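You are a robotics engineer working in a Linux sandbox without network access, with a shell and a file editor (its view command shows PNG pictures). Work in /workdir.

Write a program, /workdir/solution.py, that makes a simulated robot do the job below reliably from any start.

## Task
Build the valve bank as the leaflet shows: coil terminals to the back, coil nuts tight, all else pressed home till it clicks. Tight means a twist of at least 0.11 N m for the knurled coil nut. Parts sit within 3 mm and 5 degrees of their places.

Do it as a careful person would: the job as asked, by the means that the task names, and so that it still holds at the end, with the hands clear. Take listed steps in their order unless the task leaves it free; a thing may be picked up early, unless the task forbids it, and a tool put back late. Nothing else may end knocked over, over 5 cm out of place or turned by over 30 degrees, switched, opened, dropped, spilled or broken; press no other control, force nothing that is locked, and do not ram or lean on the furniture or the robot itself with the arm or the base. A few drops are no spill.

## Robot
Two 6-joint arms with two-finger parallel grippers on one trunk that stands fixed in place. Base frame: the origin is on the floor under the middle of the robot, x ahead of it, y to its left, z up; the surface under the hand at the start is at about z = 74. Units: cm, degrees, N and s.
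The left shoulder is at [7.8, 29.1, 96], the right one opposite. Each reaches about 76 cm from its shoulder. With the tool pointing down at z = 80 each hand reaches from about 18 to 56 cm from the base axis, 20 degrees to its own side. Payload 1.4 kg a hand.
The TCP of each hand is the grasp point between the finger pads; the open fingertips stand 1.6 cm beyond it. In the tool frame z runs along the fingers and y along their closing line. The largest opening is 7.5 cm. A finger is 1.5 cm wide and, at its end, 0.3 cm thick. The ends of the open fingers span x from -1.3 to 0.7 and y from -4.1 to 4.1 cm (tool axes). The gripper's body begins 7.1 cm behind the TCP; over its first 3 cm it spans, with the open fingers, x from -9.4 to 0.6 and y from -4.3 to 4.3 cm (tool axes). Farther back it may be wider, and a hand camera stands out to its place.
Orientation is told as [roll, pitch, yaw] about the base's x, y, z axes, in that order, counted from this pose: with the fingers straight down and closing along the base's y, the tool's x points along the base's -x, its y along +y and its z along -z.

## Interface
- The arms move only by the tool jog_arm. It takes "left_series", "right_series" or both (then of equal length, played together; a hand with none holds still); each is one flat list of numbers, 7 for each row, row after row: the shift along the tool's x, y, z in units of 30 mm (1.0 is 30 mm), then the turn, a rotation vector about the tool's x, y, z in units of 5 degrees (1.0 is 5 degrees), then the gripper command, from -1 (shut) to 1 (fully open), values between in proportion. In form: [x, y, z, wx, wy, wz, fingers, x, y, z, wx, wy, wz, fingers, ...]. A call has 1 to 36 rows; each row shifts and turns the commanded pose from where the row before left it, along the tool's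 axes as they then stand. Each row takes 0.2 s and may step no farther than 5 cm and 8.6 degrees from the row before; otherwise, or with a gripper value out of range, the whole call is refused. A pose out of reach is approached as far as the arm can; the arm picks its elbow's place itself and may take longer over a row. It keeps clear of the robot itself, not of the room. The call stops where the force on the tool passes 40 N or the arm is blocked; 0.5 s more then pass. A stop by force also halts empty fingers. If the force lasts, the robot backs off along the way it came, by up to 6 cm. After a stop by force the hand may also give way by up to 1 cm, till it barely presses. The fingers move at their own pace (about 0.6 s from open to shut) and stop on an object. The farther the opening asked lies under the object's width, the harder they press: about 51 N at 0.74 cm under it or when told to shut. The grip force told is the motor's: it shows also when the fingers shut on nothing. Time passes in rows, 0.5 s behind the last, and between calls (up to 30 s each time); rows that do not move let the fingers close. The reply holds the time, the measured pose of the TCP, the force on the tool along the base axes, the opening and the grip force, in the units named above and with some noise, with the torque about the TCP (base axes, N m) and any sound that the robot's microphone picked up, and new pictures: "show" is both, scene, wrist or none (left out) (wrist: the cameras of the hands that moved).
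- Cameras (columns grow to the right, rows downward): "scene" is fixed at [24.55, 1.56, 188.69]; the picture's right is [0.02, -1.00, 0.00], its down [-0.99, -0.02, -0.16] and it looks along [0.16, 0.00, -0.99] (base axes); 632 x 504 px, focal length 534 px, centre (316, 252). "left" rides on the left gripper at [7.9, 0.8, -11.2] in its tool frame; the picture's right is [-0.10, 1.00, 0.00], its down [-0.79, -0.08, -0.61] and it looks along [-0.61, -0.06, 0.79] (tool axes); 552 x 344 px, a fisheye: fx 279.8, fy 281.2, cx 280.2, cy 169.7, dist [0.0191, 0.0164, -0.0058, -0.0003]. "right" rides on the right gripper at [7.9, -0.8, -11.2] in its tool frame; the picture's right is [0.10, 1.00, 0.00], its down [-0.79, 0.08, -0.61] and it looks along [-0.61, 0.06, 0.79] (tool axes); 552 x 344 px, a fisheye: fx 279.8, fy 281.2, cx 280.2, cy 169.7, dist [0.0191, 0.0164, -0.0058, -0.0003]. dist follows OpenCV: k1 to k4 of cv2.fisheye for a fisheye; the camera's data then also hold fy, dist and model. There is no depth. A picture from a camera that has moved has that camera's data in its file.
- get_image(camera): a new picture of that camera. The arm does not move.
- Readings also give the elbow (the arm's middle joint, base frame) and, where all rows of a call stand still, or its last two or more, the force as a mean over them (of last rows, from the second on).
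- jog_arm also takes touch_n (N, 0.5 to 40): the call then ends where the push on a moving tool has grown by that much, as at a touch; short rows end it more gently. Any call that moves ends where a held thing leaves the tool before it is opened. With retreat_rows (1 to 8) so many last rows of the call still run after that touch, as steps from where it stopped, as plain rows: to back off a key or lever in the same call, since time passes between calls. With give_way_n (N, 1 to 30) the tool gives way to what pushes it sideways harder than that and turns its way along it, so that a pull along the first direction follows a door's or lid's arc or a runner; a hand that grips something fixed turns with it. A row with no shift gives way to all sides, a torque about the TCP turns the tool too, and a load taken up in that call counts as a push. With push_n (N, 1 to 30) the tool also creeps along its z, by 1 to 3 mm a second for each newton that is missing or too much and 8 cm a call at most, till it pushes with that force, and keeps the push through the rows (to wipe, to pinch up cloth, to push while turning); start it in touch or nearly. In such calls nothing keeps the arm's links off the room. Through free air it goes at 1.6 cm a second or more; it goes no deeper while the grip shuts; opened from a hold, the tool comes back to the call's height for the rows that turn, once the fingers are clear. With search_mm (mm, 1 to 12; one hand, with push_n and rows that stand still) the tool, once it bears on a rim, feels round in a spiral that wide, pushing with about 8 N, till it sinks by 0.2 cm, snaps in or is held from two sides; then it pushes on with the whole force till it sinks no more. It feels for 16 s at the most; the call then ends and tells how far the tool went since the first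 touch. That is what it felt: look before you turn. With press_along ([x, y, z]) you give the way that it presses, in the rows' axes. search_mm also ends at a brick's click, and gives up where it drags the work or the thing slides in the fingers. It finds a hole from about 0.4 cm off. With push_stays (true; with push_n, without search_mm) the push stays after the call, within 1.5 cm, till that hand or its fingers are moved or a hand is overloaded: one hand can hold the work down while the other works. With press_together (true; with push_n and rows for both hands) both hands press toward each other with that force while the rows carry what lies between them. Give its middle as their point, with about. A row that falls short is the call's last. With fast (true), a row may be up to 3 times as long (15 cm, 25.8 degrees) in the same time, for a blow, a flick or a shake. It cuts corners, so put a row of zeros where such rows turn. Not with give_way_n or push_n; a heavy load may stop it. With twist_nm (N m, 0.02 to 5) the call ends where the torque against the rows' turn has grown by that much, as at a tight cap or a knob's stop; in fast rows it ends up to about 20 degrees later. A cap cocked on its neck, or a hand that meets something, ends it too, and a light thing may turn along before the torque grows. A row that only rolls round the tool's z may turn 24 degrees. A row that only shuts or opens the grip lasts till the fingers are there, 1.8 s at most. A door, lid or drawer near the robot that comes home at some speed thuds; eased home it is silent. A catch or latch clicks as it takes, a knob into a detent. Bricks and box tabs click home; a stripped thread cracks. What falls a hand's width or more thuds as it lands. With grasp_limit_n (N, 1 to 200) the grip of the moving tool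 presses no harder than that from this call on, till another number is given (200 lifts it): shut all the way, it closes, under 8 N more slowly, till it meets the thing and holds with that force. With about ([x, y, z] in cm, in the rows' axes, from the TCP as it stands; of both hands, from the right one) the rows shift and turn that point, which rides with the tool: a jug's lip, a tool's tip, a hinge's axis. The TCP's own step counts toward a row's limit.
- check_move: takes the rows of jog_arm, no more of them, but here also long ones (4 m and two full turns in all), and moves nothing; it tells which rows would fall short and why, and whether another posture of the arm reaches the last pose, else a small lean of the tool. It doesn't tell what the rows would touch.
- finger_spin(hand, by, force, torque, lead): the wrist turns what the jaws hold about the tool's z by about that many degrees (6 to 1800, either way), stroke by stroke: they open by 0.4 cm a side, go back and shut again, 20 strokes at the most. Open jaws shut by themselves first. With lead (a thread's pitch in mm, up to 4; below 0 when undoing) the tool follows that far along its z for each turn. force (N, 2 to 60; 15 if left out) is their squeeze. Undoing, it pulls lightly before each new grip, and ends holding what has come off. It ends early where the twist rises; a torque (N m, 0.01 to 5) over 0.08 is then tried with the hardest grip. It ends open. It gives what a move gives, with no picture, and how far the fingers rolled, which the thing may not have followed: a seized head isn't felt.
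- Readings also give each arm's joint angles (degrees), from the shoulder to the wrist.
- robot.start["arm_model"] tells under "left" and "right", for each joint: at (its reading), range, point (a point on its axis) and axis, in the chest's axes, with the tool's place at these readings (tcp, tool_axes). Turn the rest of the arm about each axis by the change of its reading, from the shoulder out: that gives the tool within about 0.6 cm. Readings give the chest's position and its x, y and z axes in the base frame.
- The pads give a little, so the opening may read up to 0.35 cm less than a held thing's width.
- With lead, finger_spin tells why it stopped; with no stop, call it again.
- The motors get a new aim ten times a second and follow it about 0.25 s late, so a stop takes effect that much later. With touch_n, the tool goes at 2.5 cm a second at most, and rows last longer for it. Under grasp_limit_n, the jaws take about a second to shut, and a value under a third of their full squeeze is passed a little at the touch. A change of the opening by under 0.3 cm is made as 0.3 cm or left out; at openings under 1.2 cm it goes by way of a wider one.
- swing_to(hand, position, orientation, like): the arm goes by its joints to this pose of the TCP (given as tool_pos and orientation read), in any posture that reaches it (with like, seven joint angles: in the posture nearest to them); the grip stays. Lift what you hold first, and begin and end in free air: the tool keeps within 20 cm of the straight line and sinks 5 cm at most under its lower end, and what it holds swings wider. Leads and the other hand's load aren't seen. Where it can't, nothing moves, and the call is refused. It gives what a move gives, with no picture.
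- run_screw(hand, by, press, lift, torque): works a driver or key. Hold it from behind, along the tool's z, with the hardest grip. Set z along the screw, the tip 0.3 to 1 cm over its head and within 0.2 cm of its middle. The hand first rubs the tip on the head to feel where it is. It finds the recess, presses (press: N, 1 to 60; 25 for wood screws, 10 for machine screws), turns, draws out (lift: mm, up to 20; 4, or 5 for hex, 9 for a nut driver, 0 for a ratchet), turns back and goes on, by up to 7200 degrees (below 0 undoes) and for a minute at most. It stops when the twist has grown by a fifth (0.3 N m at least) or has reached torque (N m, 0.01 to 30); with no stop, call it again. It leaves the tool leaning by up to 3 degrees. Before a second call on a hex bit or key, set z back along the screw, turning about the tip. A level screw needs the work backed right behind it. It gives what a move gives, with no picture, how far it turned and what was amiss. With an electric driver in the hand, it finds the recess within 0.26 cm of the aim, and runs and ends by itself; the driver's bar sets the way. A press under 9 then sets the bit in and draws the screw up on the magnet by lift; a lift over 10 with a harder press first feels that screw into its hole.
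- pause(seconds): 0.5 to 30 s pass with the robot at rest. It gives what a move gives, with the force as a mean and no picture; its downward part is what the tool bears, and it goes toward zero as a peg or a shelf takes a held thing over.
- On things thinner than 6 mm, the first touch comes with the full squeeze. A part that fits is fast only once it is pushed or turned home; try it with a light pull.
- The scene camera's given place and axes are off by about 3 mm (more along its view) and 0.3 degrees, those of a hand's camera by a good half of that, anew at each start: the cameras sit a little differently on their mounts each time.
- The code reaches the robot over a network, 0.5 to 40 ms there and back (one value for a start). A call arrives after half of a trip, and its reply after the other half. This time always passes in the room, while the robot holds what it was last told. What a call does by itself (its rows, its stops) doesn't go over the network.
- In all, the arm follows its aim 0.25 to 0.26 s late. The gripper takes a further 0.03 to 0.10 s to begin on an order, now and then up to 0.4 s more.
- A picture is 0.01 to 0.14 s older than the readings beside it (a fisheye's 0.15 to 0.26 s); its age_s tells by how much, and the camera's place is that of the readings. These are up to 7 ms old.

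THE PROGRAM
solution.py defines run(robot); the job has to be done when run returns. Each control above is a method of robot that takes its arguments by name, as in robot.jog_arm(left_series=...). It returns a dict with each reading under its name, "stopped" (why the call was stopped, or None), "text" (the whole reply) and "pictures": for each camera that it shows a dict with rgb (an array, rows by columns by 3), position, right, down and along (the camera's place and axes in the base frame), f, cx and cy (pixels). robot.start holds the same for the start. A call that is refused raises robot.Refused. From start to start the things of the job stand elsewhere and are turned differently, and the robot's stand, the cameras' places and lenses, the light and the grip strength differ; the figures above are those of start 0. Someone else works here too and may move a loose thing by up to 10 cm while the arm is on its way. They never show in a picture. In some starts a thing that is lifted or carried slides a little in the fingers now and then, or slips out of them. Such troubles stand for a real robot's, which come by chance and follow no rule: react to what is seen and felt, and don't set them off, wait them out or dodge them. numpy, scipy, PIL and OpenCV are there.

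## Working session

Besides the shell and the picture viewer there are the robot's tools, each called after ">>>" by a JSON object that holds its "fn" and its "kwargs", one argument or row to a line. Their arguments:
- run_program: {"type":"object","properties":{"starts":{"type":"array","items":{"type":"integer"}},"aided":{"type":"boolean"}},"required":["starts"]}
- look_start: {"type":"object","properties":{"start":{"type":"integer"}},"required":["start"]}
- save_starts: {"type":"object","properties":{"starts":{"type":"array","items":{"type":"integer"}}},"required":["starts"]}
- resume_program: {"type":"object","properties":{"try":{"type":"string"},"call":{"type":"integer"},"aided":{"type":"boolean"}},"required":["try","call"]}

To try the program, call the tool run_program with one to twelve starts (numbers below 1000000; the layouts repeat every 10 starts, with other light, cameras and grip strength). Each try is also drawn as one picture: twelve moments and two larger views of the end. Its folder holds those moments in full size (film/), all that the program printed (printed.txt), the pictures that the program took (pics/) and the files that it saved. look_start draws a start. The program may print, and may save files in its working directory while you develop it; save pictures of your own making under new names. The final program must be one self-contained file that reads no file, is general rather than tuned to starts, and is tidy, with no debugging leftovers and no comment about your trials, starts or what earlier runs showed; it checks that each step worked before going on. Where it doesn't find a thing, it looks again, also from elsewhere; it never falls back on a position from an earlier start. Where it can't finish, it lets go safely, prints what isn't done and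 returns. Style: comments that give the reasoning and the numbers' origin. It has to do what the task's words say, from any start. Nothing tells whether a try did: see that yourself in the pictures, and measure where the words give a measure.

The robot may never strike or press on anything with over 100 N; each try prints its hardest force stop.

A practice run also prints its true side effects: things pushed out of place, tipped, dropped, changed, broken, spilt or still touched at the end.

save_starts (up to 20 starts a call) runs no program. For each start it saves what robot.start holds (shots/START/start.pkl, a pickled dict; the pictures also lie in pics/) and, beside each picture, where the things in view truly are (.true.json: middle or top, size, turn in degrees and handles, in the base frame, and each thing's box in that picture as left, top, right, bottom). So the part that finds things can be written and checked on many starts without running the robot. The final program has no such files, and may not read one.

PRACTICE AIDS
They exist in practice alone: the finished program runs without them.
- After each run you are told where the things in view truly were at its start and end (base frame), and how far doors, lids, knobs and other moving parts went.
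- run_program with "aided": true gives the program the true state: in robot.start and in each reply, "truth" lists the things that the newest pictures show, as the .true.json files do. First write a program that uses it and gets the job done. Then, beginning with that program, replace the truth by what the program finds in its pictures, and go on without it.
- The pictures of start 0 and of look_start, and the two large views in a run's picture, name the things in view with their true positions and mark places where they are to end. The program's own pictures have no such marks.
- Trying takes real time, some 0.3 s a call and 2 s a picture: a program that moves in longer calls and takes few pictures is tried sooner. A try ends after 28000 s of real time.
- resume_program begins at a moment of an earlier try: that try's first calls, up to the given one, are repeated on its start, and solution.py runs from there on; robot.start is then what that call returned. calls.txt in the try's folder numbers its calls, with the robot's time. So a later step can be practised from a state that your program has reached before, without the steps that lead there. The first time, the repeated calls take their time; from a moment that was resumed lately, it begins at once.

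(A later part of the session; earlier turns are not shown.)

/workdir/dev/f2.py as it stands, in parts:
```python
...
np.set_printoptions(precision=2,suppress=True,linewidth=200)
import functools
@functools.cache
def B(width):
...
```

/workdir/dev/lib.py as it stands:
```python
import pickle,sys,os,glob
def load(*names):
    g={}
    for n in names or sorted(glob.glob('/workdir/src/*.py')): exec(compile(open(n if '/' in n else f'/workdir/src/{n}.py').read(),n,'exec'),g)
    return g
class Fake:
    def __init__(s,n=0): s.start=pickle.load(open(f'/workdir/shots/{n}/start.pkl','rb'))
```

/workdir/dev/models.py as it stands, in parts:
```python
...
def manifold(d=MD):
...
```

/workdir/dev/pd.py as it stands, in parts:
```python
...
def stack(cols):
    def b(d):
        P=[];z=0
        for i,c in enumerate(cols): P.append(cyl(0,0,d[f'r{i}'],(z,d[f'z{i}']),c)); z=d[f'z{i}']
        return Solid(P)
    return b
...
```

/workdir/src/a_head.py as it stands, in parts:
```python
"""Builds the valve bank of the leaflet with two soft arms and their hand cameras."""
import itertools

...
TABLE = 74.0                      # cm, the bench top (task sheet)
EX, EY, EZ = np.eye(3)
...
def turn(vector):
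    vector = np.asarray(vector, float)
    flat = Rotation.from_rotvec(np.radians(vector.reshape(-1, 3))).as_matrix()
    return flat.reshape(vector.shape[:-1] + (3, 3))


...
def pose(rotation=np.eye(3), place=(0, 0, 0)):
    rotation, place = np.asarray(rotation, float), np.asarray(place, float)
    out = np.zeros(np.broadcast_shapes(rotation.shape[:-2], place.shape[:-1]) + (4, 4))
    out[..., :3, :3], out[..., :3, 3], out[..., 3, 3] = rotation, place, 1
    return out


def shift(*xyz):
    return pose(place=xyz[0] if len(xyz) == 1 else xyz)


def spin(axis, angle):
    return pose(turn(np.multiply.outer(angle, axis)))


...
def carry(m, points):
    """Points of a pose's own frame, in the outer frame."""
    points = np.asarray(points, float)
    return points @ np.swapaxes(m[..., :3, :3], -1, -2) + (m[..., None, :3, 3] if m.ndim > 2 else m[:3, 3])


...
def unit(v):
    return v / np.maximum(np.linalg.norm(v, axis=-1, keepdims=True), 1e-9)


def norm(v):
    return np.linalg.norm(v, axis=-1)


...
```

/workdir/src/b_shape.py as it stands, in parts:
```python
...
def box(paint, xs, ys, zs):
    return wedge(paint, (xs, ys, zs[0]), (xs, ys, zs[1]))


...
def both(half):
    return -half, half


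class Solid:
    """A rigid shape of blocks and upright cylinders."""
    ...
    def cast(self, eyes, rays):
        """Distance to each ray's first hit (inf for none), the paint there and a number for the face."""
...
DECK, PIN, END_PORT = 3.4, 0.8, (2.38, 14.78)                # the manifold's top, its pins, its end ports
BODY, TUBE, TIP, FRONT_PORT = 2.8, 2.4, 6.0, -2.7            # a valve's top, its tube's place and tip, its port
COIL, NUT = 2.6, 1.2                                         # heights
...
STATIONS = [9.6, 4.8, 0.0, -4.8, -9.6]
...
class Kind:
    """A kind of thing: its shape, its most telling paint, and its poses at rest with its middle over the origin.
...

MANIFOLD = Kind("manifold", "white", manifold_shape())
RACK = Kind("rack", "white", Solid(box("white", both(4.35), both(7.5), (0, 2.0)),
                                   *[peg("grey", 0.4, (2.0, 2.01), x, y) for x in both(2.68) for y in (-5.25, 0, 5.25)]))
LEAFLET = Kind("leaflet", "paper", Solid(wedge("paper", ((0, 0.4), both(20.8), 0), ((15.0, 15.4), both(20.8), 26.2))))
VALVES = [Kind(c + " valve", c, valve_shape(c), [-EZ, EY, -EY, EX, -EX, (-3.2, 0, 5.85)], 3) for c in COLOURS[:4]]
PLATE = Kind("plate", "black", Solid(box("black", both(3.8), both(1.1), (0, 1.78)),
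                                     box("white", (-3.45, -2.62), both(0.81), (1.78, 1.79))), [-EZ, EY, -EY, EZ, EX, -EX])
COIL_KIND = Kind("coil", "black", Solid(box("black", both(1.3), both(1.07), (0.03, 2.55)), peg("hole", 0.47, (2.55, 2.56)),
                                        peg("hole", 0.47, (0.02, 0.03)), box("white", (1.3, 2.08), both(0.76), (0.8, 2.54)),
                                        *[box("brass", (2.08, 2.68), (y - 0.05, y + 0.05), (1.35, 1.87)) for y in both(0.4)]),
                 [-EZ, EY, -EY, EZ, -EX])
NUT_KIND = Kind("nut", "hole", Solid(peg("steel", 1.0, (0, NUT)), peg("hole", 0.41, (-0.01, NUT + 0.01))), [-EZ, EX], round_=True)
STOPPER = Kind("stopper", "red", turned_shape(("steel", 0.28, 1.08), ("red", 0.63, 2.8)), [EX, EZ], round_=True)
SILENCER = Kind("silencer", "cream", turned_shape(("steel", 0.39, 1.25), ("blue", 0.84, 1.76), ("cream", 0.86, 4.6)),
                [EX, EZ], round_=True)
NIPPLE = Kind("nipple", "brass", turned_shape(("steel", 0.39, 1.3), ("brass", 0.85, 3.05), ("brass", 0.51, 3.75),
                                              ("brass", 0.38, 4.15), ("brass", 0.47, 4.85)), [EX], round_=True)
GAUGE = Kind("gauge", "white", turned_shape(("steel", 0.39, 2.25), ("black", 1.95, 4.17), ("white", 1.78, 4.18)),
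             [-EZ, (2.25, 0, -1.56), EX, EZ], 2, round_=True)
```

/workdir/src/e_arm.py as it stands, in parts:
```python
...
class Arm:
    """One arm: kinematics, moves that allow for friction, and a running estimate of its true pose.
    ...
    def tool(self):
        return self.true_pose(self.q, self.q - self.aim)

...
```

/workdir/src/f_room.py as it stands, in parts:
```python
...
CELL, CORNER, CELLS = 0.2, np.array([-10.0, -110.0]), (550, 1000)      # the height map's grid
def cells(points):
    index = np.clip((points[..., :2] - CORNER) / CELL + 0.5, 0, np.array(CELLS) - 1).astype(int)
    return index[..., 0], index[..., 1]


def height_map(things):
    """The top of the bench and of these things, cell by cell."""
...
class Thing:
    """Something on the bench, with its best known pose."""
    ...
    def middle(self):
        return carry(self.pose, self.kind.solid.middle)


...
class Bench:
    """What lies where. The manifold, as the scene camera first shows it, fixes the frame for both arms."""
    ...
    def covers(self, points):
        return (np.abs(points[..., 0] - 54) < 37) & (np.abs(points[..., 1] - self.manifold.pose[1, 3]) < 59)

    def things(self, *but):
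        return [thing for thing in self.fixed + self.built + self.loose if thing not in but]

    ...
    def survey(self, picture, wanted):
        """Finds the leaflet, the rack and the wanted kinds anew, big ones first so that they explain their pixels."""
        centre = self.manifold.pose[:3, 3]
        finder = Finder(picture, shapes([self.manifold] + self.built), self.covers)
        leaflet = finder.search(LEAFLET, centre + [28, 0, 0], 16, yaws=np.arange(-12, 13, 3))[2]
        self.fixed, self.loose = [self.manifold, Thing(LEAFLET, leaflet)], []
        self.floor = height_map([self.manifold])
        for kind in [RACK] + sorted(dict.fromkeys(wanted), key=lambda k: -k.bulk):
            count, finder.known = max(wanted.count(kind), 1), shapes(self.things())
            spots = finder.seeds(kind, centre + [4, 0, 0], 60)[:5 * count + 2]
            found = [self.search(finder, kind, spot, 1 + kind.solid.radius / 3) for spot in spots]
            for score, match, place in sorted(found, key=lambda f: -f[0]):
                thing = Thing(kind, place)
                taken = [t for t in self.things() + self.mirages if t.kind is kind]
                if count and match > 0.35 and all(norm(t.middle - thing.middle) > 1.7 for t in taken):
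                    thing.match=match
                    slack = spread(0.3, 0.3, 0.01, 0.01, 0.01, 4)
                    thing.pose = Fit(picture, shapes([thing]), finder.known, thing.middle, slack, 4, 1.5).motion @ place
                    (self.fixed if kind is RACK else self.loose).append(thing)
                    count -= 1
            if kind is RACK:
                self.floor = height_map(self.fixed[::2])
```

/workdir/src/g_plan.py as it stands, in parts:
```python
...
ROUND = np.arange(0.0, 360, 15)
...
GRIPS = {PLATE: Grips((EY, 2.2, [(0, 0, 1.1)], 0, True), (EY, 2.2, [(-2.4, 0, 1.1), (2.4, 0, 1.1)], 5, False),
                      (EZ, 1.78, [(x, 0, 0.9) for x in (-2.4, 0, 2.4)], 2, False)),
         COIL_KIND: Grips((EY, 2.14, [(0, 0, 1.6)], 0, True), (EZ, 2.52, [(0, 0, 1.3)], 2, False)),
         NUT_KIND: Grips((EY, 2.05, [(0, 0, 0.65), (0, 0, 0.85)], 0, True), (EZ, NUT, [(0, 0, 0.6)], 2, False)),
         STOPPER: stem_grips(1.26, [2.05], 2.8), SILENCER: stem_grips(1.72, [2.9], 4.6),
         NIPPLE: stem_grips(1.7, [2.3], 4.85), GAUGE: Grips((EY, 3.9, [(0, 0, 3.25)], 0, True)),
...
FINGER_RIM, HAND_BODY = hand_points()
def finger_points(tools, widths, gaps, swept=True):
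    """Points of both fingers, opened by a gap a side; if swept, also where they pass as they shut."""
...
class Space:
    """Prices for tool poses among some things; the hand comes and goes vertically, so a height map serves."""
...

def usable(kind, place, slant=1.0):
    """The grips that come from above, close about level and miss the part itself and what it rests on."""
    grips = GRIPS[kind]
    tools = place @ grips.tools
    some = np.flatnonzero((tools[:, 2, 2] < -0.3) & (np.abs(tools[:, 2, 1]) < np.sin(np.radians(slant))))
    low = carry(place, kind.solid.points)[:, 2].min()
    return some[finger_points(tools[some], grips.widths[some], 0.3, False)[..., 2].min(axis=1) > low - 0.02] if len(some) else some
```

```bash
cd /workdir; python3 - <<'E'
s=open('src/b_shape.py').read()
s=s.replace('''MANIFOLD = Kind(''','''PLATFORM = Kind("platform", "black", Solid(box("black", (-9.0, 16.3), both(44.0), (TABLE, 85.5))))     # the robot's own
MANIFOLD = Kind(''')
open('src/b_shape.py','w').write(s)
s=open('src/f_room.py').read()
s=s.replace('''        self.fixed, self.loose = [self.manifold, Thing(LEAFLET, leaflet)], []
''','''        self.fixed, self.loose = [self.manifold, Thing(LEAFLET, leaflet), Thing(PLATFORM, np.eye(4))], []
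''').replace("height_map(self.fixed[::2])","height_map([t for t in self.fixed if t.kind in (MANIFOLD, RACK)])")
s=s.replace("np.abs(points[..., 0] - 54) < 37)","np.abs(points[..., 0] - 54) < 36)")
open('src/f_room.py','w').write(s)
s=open('src/g_plan.py').read()
a=s.index("def usable(")
s=s[:a]+'''def underside(kind, place):
    return carry(place, kind.solid.points)[:, 2].min()


@functools.lru_cache(None)
def usable(kind, up):
    """The grips that come from above, close about level and miss the part, when this way of its frame is up."""
    grips, up = GRIPS[kind], unit(np.array(up, float))
    slant = np.abs(grips.tools[:, :3, 1] @ up)
    some = np.flatnonzero((grips.tools[:, :3, 2] @ up < -0.3) & (slant < (0.3 if kind.round else 0.1)))
    keep = []
    for g in some:
        points = np.vstack([finger_points(grips.tools[[g]], grips.widths[[g]], 0.25, False)[0], carry(grips.tools[g], HAND_BODY)])
        points = points[norm(np.cross(points - kind.solid.middle, up)) < kind.solid.radius]
        keep.append(not len(points) or np.isinf(kind.solid.cast(points - 0.3 * up, np.tile(up, (len(points), 1)))[0]).all())
    return some[np.array(keep, bool)]


class Options:
    """Every way for either arm to hold a part at any of some poses, with its price.

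    skews tilt and turn the hand off the part's faces, in degrees; the shutting fingers then right the part.
    """

    def __init__(self, arms, space, kind, places, gaps=(0.7,), skews=((0, 0),)):
        grips, low, rows = GRIPS[kind], underside(kind, places[0]), []
        pairs = [(k, g) for k, place in enumerate(places) for g in usable(kind, tuple(place[2, :3].round(2)))]
        k, g = np.array(pairs, int).reshape(-1, 2).T
        square, centre = places[k] @ grips.tools[g], carry(places[k], grips.points[g, None])[:, 0]
        for tilt, yaw in skews:
            about = pose(turn(tilt * unit(np.cross(square[:, :3, 1], EZ)) + yaw * EZ), centre)
            tools = about @ shift(-centre) @ square
            tips = carry(tools, [(x, y, 1.6) for x in (0.58, -0.3) for y in (0.0,)])[..., 2].min(axis=1)
            some = np.flatnonzero(tips > low - 0.02)
            for (a, arm), gap_ in itertools.product(enumerate(arms), gaps):
                wide = np.full(len(some), gap_ + 0.02 * (abs(tilt) + abs(yaw)))
                price = space.price(arm, tools[some], grips.widths[g[some]], wide)
                price += 3 * (gap_ < 0.5) + 0.25 * (abs(tilt) + abs(yaw)) + 8 * np.abs(square[some, 2, 1])
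                rows += [(a, k[i], g[i], w, p, tools[i], bool(tilt or yaw)) for i, w, p in zip(some, wide, price) if p < np.inf]
        columns = list(zip(*rows)) or [()] * 7
        self.arm, self.place, self.grip = [np.array(c, int) for c in columns[:3]]
        self.gap, self.price, self.tool, self.skewed = [np.array(c) for c in columns[3:]]
        self.places, self.size = places, (len(arms), len(grips.tools))

    def by_grip(self, extra=0.0):
        """The lowest price for each arm and grip."""
        out = np.full(self.size, np.inf)
        np.minimum.at(out, (self.arm, self.grip), self.price + extra)
        return out

    def best(self, arm, grip, extra=0.0):
        return np.argmin(np.where((self.arm == arm) & (self.grip == grip), self.price + extra, np.inf))


def alike(kind, place):
    """The poses that a round part cannot be told apart in."""
    return place @ spin(EZ, ROUND if kind.round else ROUND[:1])


def free_spots(things, radius, count):
    """Well spread spots near the robot where a part can be set down with the most room round it."""
    free = ndimage.distance_transform_edt(height_map(things) < TABLE + 0.1) * CELL - radius
    spots = np.stack(np.meshgrid(np.arange(28, 45.0), np.arange(-48, 44.0), [TABLE]), axis=-1).reshape(-1, 3)
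    room = free[cells(spots)]
    merit, out = np.where(room > 0.8, np.minimum(room, 5) - 0.05 * np.abs(spots[:, 0] - 36) - 0.03 * np.abs(spots[:, 1]), -np.inf), []
    while len(out) < count and merit.max() > -np.inf:
        out.append(spots[merit.argmax()])
        merit[norm(spots - out[-1]) < 7] = -np.inf
    return out


class Plan:
    """The cheapest chain of grips from the bench to a part's seat, setting it down on the way where need be."""

    STEP = 14.0         # the price of one more setting down and picking up

    def __init__(self, bench, arms, thing, seat, support):
        self.arms, self.kind, self.others = arms, thing.kind, bench.things(thing)
        self.grips = GRIPS[self.kind]
        self.ends = Options(arms, Space(self.others, support), self.kind, alike(self.kind, seat), (0.6, 0.35))
        self.finish = self.ends.by_grip() + np.where(self.grips.fits, 0, np.inf)
        self.stops, self.onward, self.put = None, None, np.full(self.finish.shape, np.inf)

    def add_stops(self, now):
        """Prices setting the part down, at any free spot, yaw and way up, by what it then takes to finish."""
        kind, rest = self.kind, np.argmax(-self.kind.downs @ now[2, :3])
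        rests = sorted({0, rest}) if rest < kind.usual else range(len(kind.rests))
        places, states, risks = [], [], []
        for spot, k in itertools.product(free_spots(self.others, kind.solid.radius, 10 if len(rests) < 3 else 5), rests):
            same = kind.round and abs(kind.rests[k][2, 2]) > 0.99
            states += list(len(places) + np.arange(len(ROUND)) * (not same))
            places += list(shift(spot) @ spin(EZ, ROUND) @ kind.rests[k])
            risks += [0.04 * norm(spot - now[:3, 3]) + 8 * (k >= kind.usual)] * len(ROUND)
        stops = self.stops = Options(self.arms, Space(self.others, TABLE), kind, np.array(places))
        state, risk = np.array(states)[stops.place], np.array(risks)[stops.place]
        for _ in range(4):
            value = np.full(len(places), np.inf)
            rest_of_way = np.minimum(self.finish, self.put)[stops.arm, stops.grip]
            np.minimum.at(value, state, stops.price + self.grips.prices[stops.grip] + rest_of_way)
            self.onward = value[state] + risk + self.STEP
            self.put = stops.by_grip(self.onward)

    def choose(self, now, favour=lambda picks: 0):
        """How to pick the part up where it lies now: the options, the best one's index, and whether it goes home."""
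        space = Space(self.others, underside(self.kind, now))
        picks = Options(self.arms, space, self.kind, alike(self.kind, now), (0.7, 0.35))
        for stage in range(3):
            if stage == 1 and self.stops is None:
                self.add_stops(now)
            if stage == 2:
                skews = list(itertools.product((0, 13, -13), (0, 18, -18)))
                picks = Options(self.arms, space, self.kind, alike(self.kind, now), (0.7, 0.35), skews)
            if not len(picks.price):
                continue
            home = np.where(picks.skewed, np.inf, self.finish[picks.arm, picks.grip])
            total = picks.price + self.grips.prices[picks.grip] + np.minimum(home, self.put[picks.arm, picks.grip])
            best = np.argmin(total + favour(picks))
            if total[best] < self.STEP + 2 if stage == 0 else picks.price[best] < 9 and total[best] < np.inf:
                break
        if not len(picks.price) or total[best] == np.inf:
            return None
        self.total=total[best]
        return picks, best, home[best] <= self.put[picks.arm[best], picks.grip[best]]
'''
open('src/g_plan.py','w').write(s)
s=open('src/a_head.py').read()
s=s.replace("import itertools","import functools\nimport itertools")
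open('src/a_head.py','w').write(s)
E
cat > src/h_job.py <<'E'

# ---------------------------------------------------------------- the job

def leaflet_steps():
    """Each part in the leaflet's order: its kind, its seat on the manifold, and how deep it goes in, in cm."""
    steps = [(kind, shift(0, y, DECK), PIN) for kind, y in zip(VALVES + [PLATE], STATIONS)]
    steps += [(COIL_KIND, shift(TUBE, y, DECK + BODY), TIP - BODY) for y in STATIONS[:4]]
    steps += [(NUT_KIND, shift(TUBE, y, DECK + BODY + COIL), TIP - BODY - COIL) for y in STATIONS[:4]]
    steps += [(STOPPER, shift(FRONT_PORT, y, DECK + BODY - 1.08), 1.08) for y in STATIONS[2:4]]
    # In each pair of end ports the back one comes first, since the hand comes in from the front.
    x, y = END_PORT
    return steps + [(kind, shift(front * x, side * y, DECK - 1.25), 1.25) for kind, front, side in
                    ((SILENCER, 1, -1), (SILENCER, -1, -1), (GAUGE, 1, 1), (NIPPLE, -1, 1))]
E
cat > dev/p1.py <<'E'
from lib import *
import time
globals().update(load())
np.set_printoptions(precision=1,suppress=True,linewidth=200)
K={k.name:k for k in VALVES+[PLATE,NIPPLE,GAUGE,COIL_KIND,NUT_KIND,STOPPER,SILENCER,MANIFOLD,RACK,LEAFLET,PLATFORM]}
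def desc(t): return f"L{np.degrees(np.arcsin(-t[2,0])):.0f}y{np.degrees(np.arctan2(-t[0,1],t[1,1])):.0f}"
for n in map(int,sys.argv[1:]):
    t0=time.time(); R=Fake(n); arms=[Arm(R,s) for s in ('left','right')]
    B=Bench.__new__(Bench); T=[Thing(K[a],m) for a,m in pickle.load(open(f'lay{n}.pkl','rb'))]
    B.manifold=T[0]; B.fixed=[t for t in T if t.kind in (MANIFOLD,RACK,LEAFLET)]+[Thing(PLATFORM,np.eye(4))]; B.loose=[t for t in T if t.kind in GRIPS]; B.built=[]
    print('== layout',n); moves=0
    for kind,seat,depth in leaflet_steps():
        seat=B.manifold.pose@seat; th=min([t for t in B.loose if t.kind is kind],key=lambda t:t.middle[0]); s=f"{kind.name[:6]} ({th.middle[0]:.0f},{th.middle[1]:.0f})"
        sup=seat[2,3]+(depth if kind in (STOPPER,SILENCER,NIPPLE,GAUGE) else 0)
        P=Plan(B,arms,th,seat,sup)
        for k in range(5):
            c=P.choose(th.pose)
            if c is None: s+=f' NO PLAN r={min(norm(th.middle[:2]-a.base[:2]) for a in arms):.1f} fin={P.finish.min():.1f}'; break
            pk,b,home=c; a,g=pk.arm[b],pk.grip[b]; moves+=1
            s+=f" | {'LR'[a]} w{P.grips.widths[g]:.1f} {desc(pk.tool[b])}{'S' if pk.skewed[b] else ''} ${pk.price[b]:.0f}+{P.grips.prices[g]:.0f}"
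            if home: e=P.ends.best(a,g); s+=f" home {desc(P.ends.tool[e])} ${P.ends.price[e]:.0f}"; break
            e=P.stops.best(a,g,P.onward); th.pose=P.stops.places[P.stops.place[e]]; s+=f" >({th.middle[0]:.0f},{th.middle[1]:.0f}) {desc(P.stops.tool[e])} ${P.stops.price[e]:.0f}"
        if os.environ.get('V') or 'NO' in s or k>=2 or P.total>22 : print(s)
        B.loose.remove(th); th.pose=seat; B.built.append(th)
    print('moves',moves,round(time.time()-t0))
E
cd dev; V=1 python3 p1.py 0
```

```text
== layout 0
blue v (48,28) | L w2.2 L10y-31 $0+0 home L10y-0 $0
green  (34,29) | L w0.8 L-30y77 $2+1 >(33,-14) L60y-45 $3 | L w2.2 L20y-135 $0+0 home L20y-0 $0
yellow (62,2) | R w2.8 L50y78 $8+1 >(33,7) L50y-15 $5 | L w0.8 L-30y-105 $1+1 >(33,-14) L60y-45 $3 | L w2.2 L20y-135 $0+0 home L20y-0 $0
orange (72,32) | L w2.8 L50y-16 $5+1 >(33,7) L50y30 $5 | R w0.8 L-30y-60 $2+2 >(33,14) L60y90 $2 | R w2.2 L20y-0 $0+0 home L20y-0 $0
plate (43,40) | L w2.2 L0y-39 $0+0 >(34,14) L-0y-135 $0 | R w2.2 L20y45 $0+1 home L20y-0 $0
coil (45,22) | L w2.1 L10y14 $0+0 home L10y-0 $1
coil (54,43) | L w2.1 L20y-9 $0+0 home L20y-0 $1
coil (60,27) | L w2.1 L20y28 $0+0 home L20y-0 $1
coil (64,11) | L w2.1 L30y-10S $6+0 >(35,7) L30y-0 $0 | R w2.1 L10y-0 $0+0 home L10y-0 $1
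nut (27,-32) | L w2.0 L40y-75 $2+1 home L40y-60 $2
nut (37,-35) | R w2.0 L20y-90 $0+1 home L20y45 $1
nut (42,-47) | R w2.0 L20y-60 $0+1 home L20y90 $1
nut (59,-19) | R w2.0 L20y-15 $0+1 home L20y-45 $1
stoppe (39,-31) | R w1.3 L-20y75 $1+1 home L70y-0 $4
stoppe (62,-32) | R w1.3 L30y-30 $0+2 >(36,-14) L30y120 $0 | R w1.3 L-30y120 $1+1 home L60y-15 $2
silenc (61,-38) | R w4.6 L20y8 $0+4 >(28,-7) L20y135 $0 | L w1.7 L-30y45 $1+1 home L60y-15 $2
silenc (63,-26) | R w1.7 L30y38 $0+1 >(35,-14) L30y120 $0 | R w1.7 L-30y120 $1+1 home L60y-30 $2
gauge (33,-27) | L w3.9 L40y-45 $1+0 home L40y-60 $1
nipple (42,-26) | R w1.7 L-30y-45 $2+1 home L60y15 $3
moves 29 38
```

```bash
cd /workdir/dev; export OMP_NUM_THREADS=1 OPENBLAS_NUM_THREADS=1; (python3 p1.py 1 2 3 4 5 > /tmp/a.txt 2>&1 &  python3 p1.py 6 7 8 9 > /tmp/b.txt 2>&1; wait); cat /tmp/a.txt /tmp/b.txt | grep -E "==|NO|moves|S \\$|\\$[0-9][0-9]|\\$[6-9]|Error" | cut -c1-170
```

```text
== layout 1
yellow (66,15) | L w2.8 L40y-71 $6+1 >(29,8) L40y-120 $1 | R w0.8 L-30y-30 $1+1 >(36,12) L60y90 $3 | R w2.2 L20y-0 $0+0 home L20y-0 $0
plate (67,-3) NO PLAN r=66.6 fin=0.1
nut (67,-9) NO PLAN r=64.7 fin=0.1
moves 24 36
== layout 2
stoppe (59,-27) NO PLAN r=52.6 fin=0.0
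moves 27 33
== layout 3
green  (61,52) | L w0.8 L30y-5 $0+2 >(38,43) L30y90 $0 | L w0.8 L-30y90 $1+1 >(38,43) L60y75 $3 | L w2.2 L20y-15 $0+0 home L20y0 $0
yellow (33,-9) | R w2.8 L-0y130 $0+0 >(33,-7) L-0y15 $0 | R w0.8 L-30y105 $1+1 >(33,0) L60y90 $3 | L w2.2 L20y-0 $0+0 home L20y0 $0
moves 30 34
== layout 4
green  (33,33) | L w2.8 L-0y84 $0+0 >(36,30) L-0y15 $0 | L w0.8 L-30y105 $1+1 >(43,30) L60y45 $3 | L w2.2 L20y-45 $0+0 home L20y0 $0
silenc (62,-4) NO PLAN r=61.3 fin=0.0
moves 27 37
== layout 5
orange (34,34) | L w2.8 L0y-97 $0+0 >(36,36) L0y-0 $0 | L w0.8 L-30y-90 $1+1 >(43,38) L60y60 $3 | L w2.2 L40y-30 $1+0 home L40y-0 $1
moves 26 30
== layout 6
moves 28 37
== layout 7
orange (75,25) NO PLAN r=69.5 fin=0.0
coil (60,-5) NO PLAN r=59.3 fin=1.0
stoppe (69,-57) NO PLAN r=68.7 fin=0.0
moves 22 34
== layout 8
green  (46,34) | L w2.8 L-0y70 $0+0 >(43,40) L0y-0 $0 | L w0.8 L-30y-90 $1+1 >(43,40) L60y60 $3 | L w2.2 L40y-30 $1+0 home L40y-0 $1
orange (29,29) | L w2.8 L-10y69 $1+0 >(33,23) L-10y-0 $0 | L w0.8 L40y-90 $1+2 >(36,10) L-50y-120 $3 | R w2.2 L20y-30 $0+0 home L20y-0 $0
plate (68,7) NO PLAN r=66.6 fin=0.1
nut (70,-56) NO PLAN r=69.3 fin=0.0
moves 29 46
== layout 9
orange (33,28) | L w2.8 L-0y-60 $0+0 >(32,14) L0y45 $0 | R w0.8 L-30y-45 $1+1 >(32,14) L60y60 $3 | R w2.2 L20y-30 $0+0 home L20y-0 $0
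plate (72,26) NO PLAN r=66.6 fin=0.1
moves 28 35grep: warning: stray \ before -
grep: warning: stray \ before -
```

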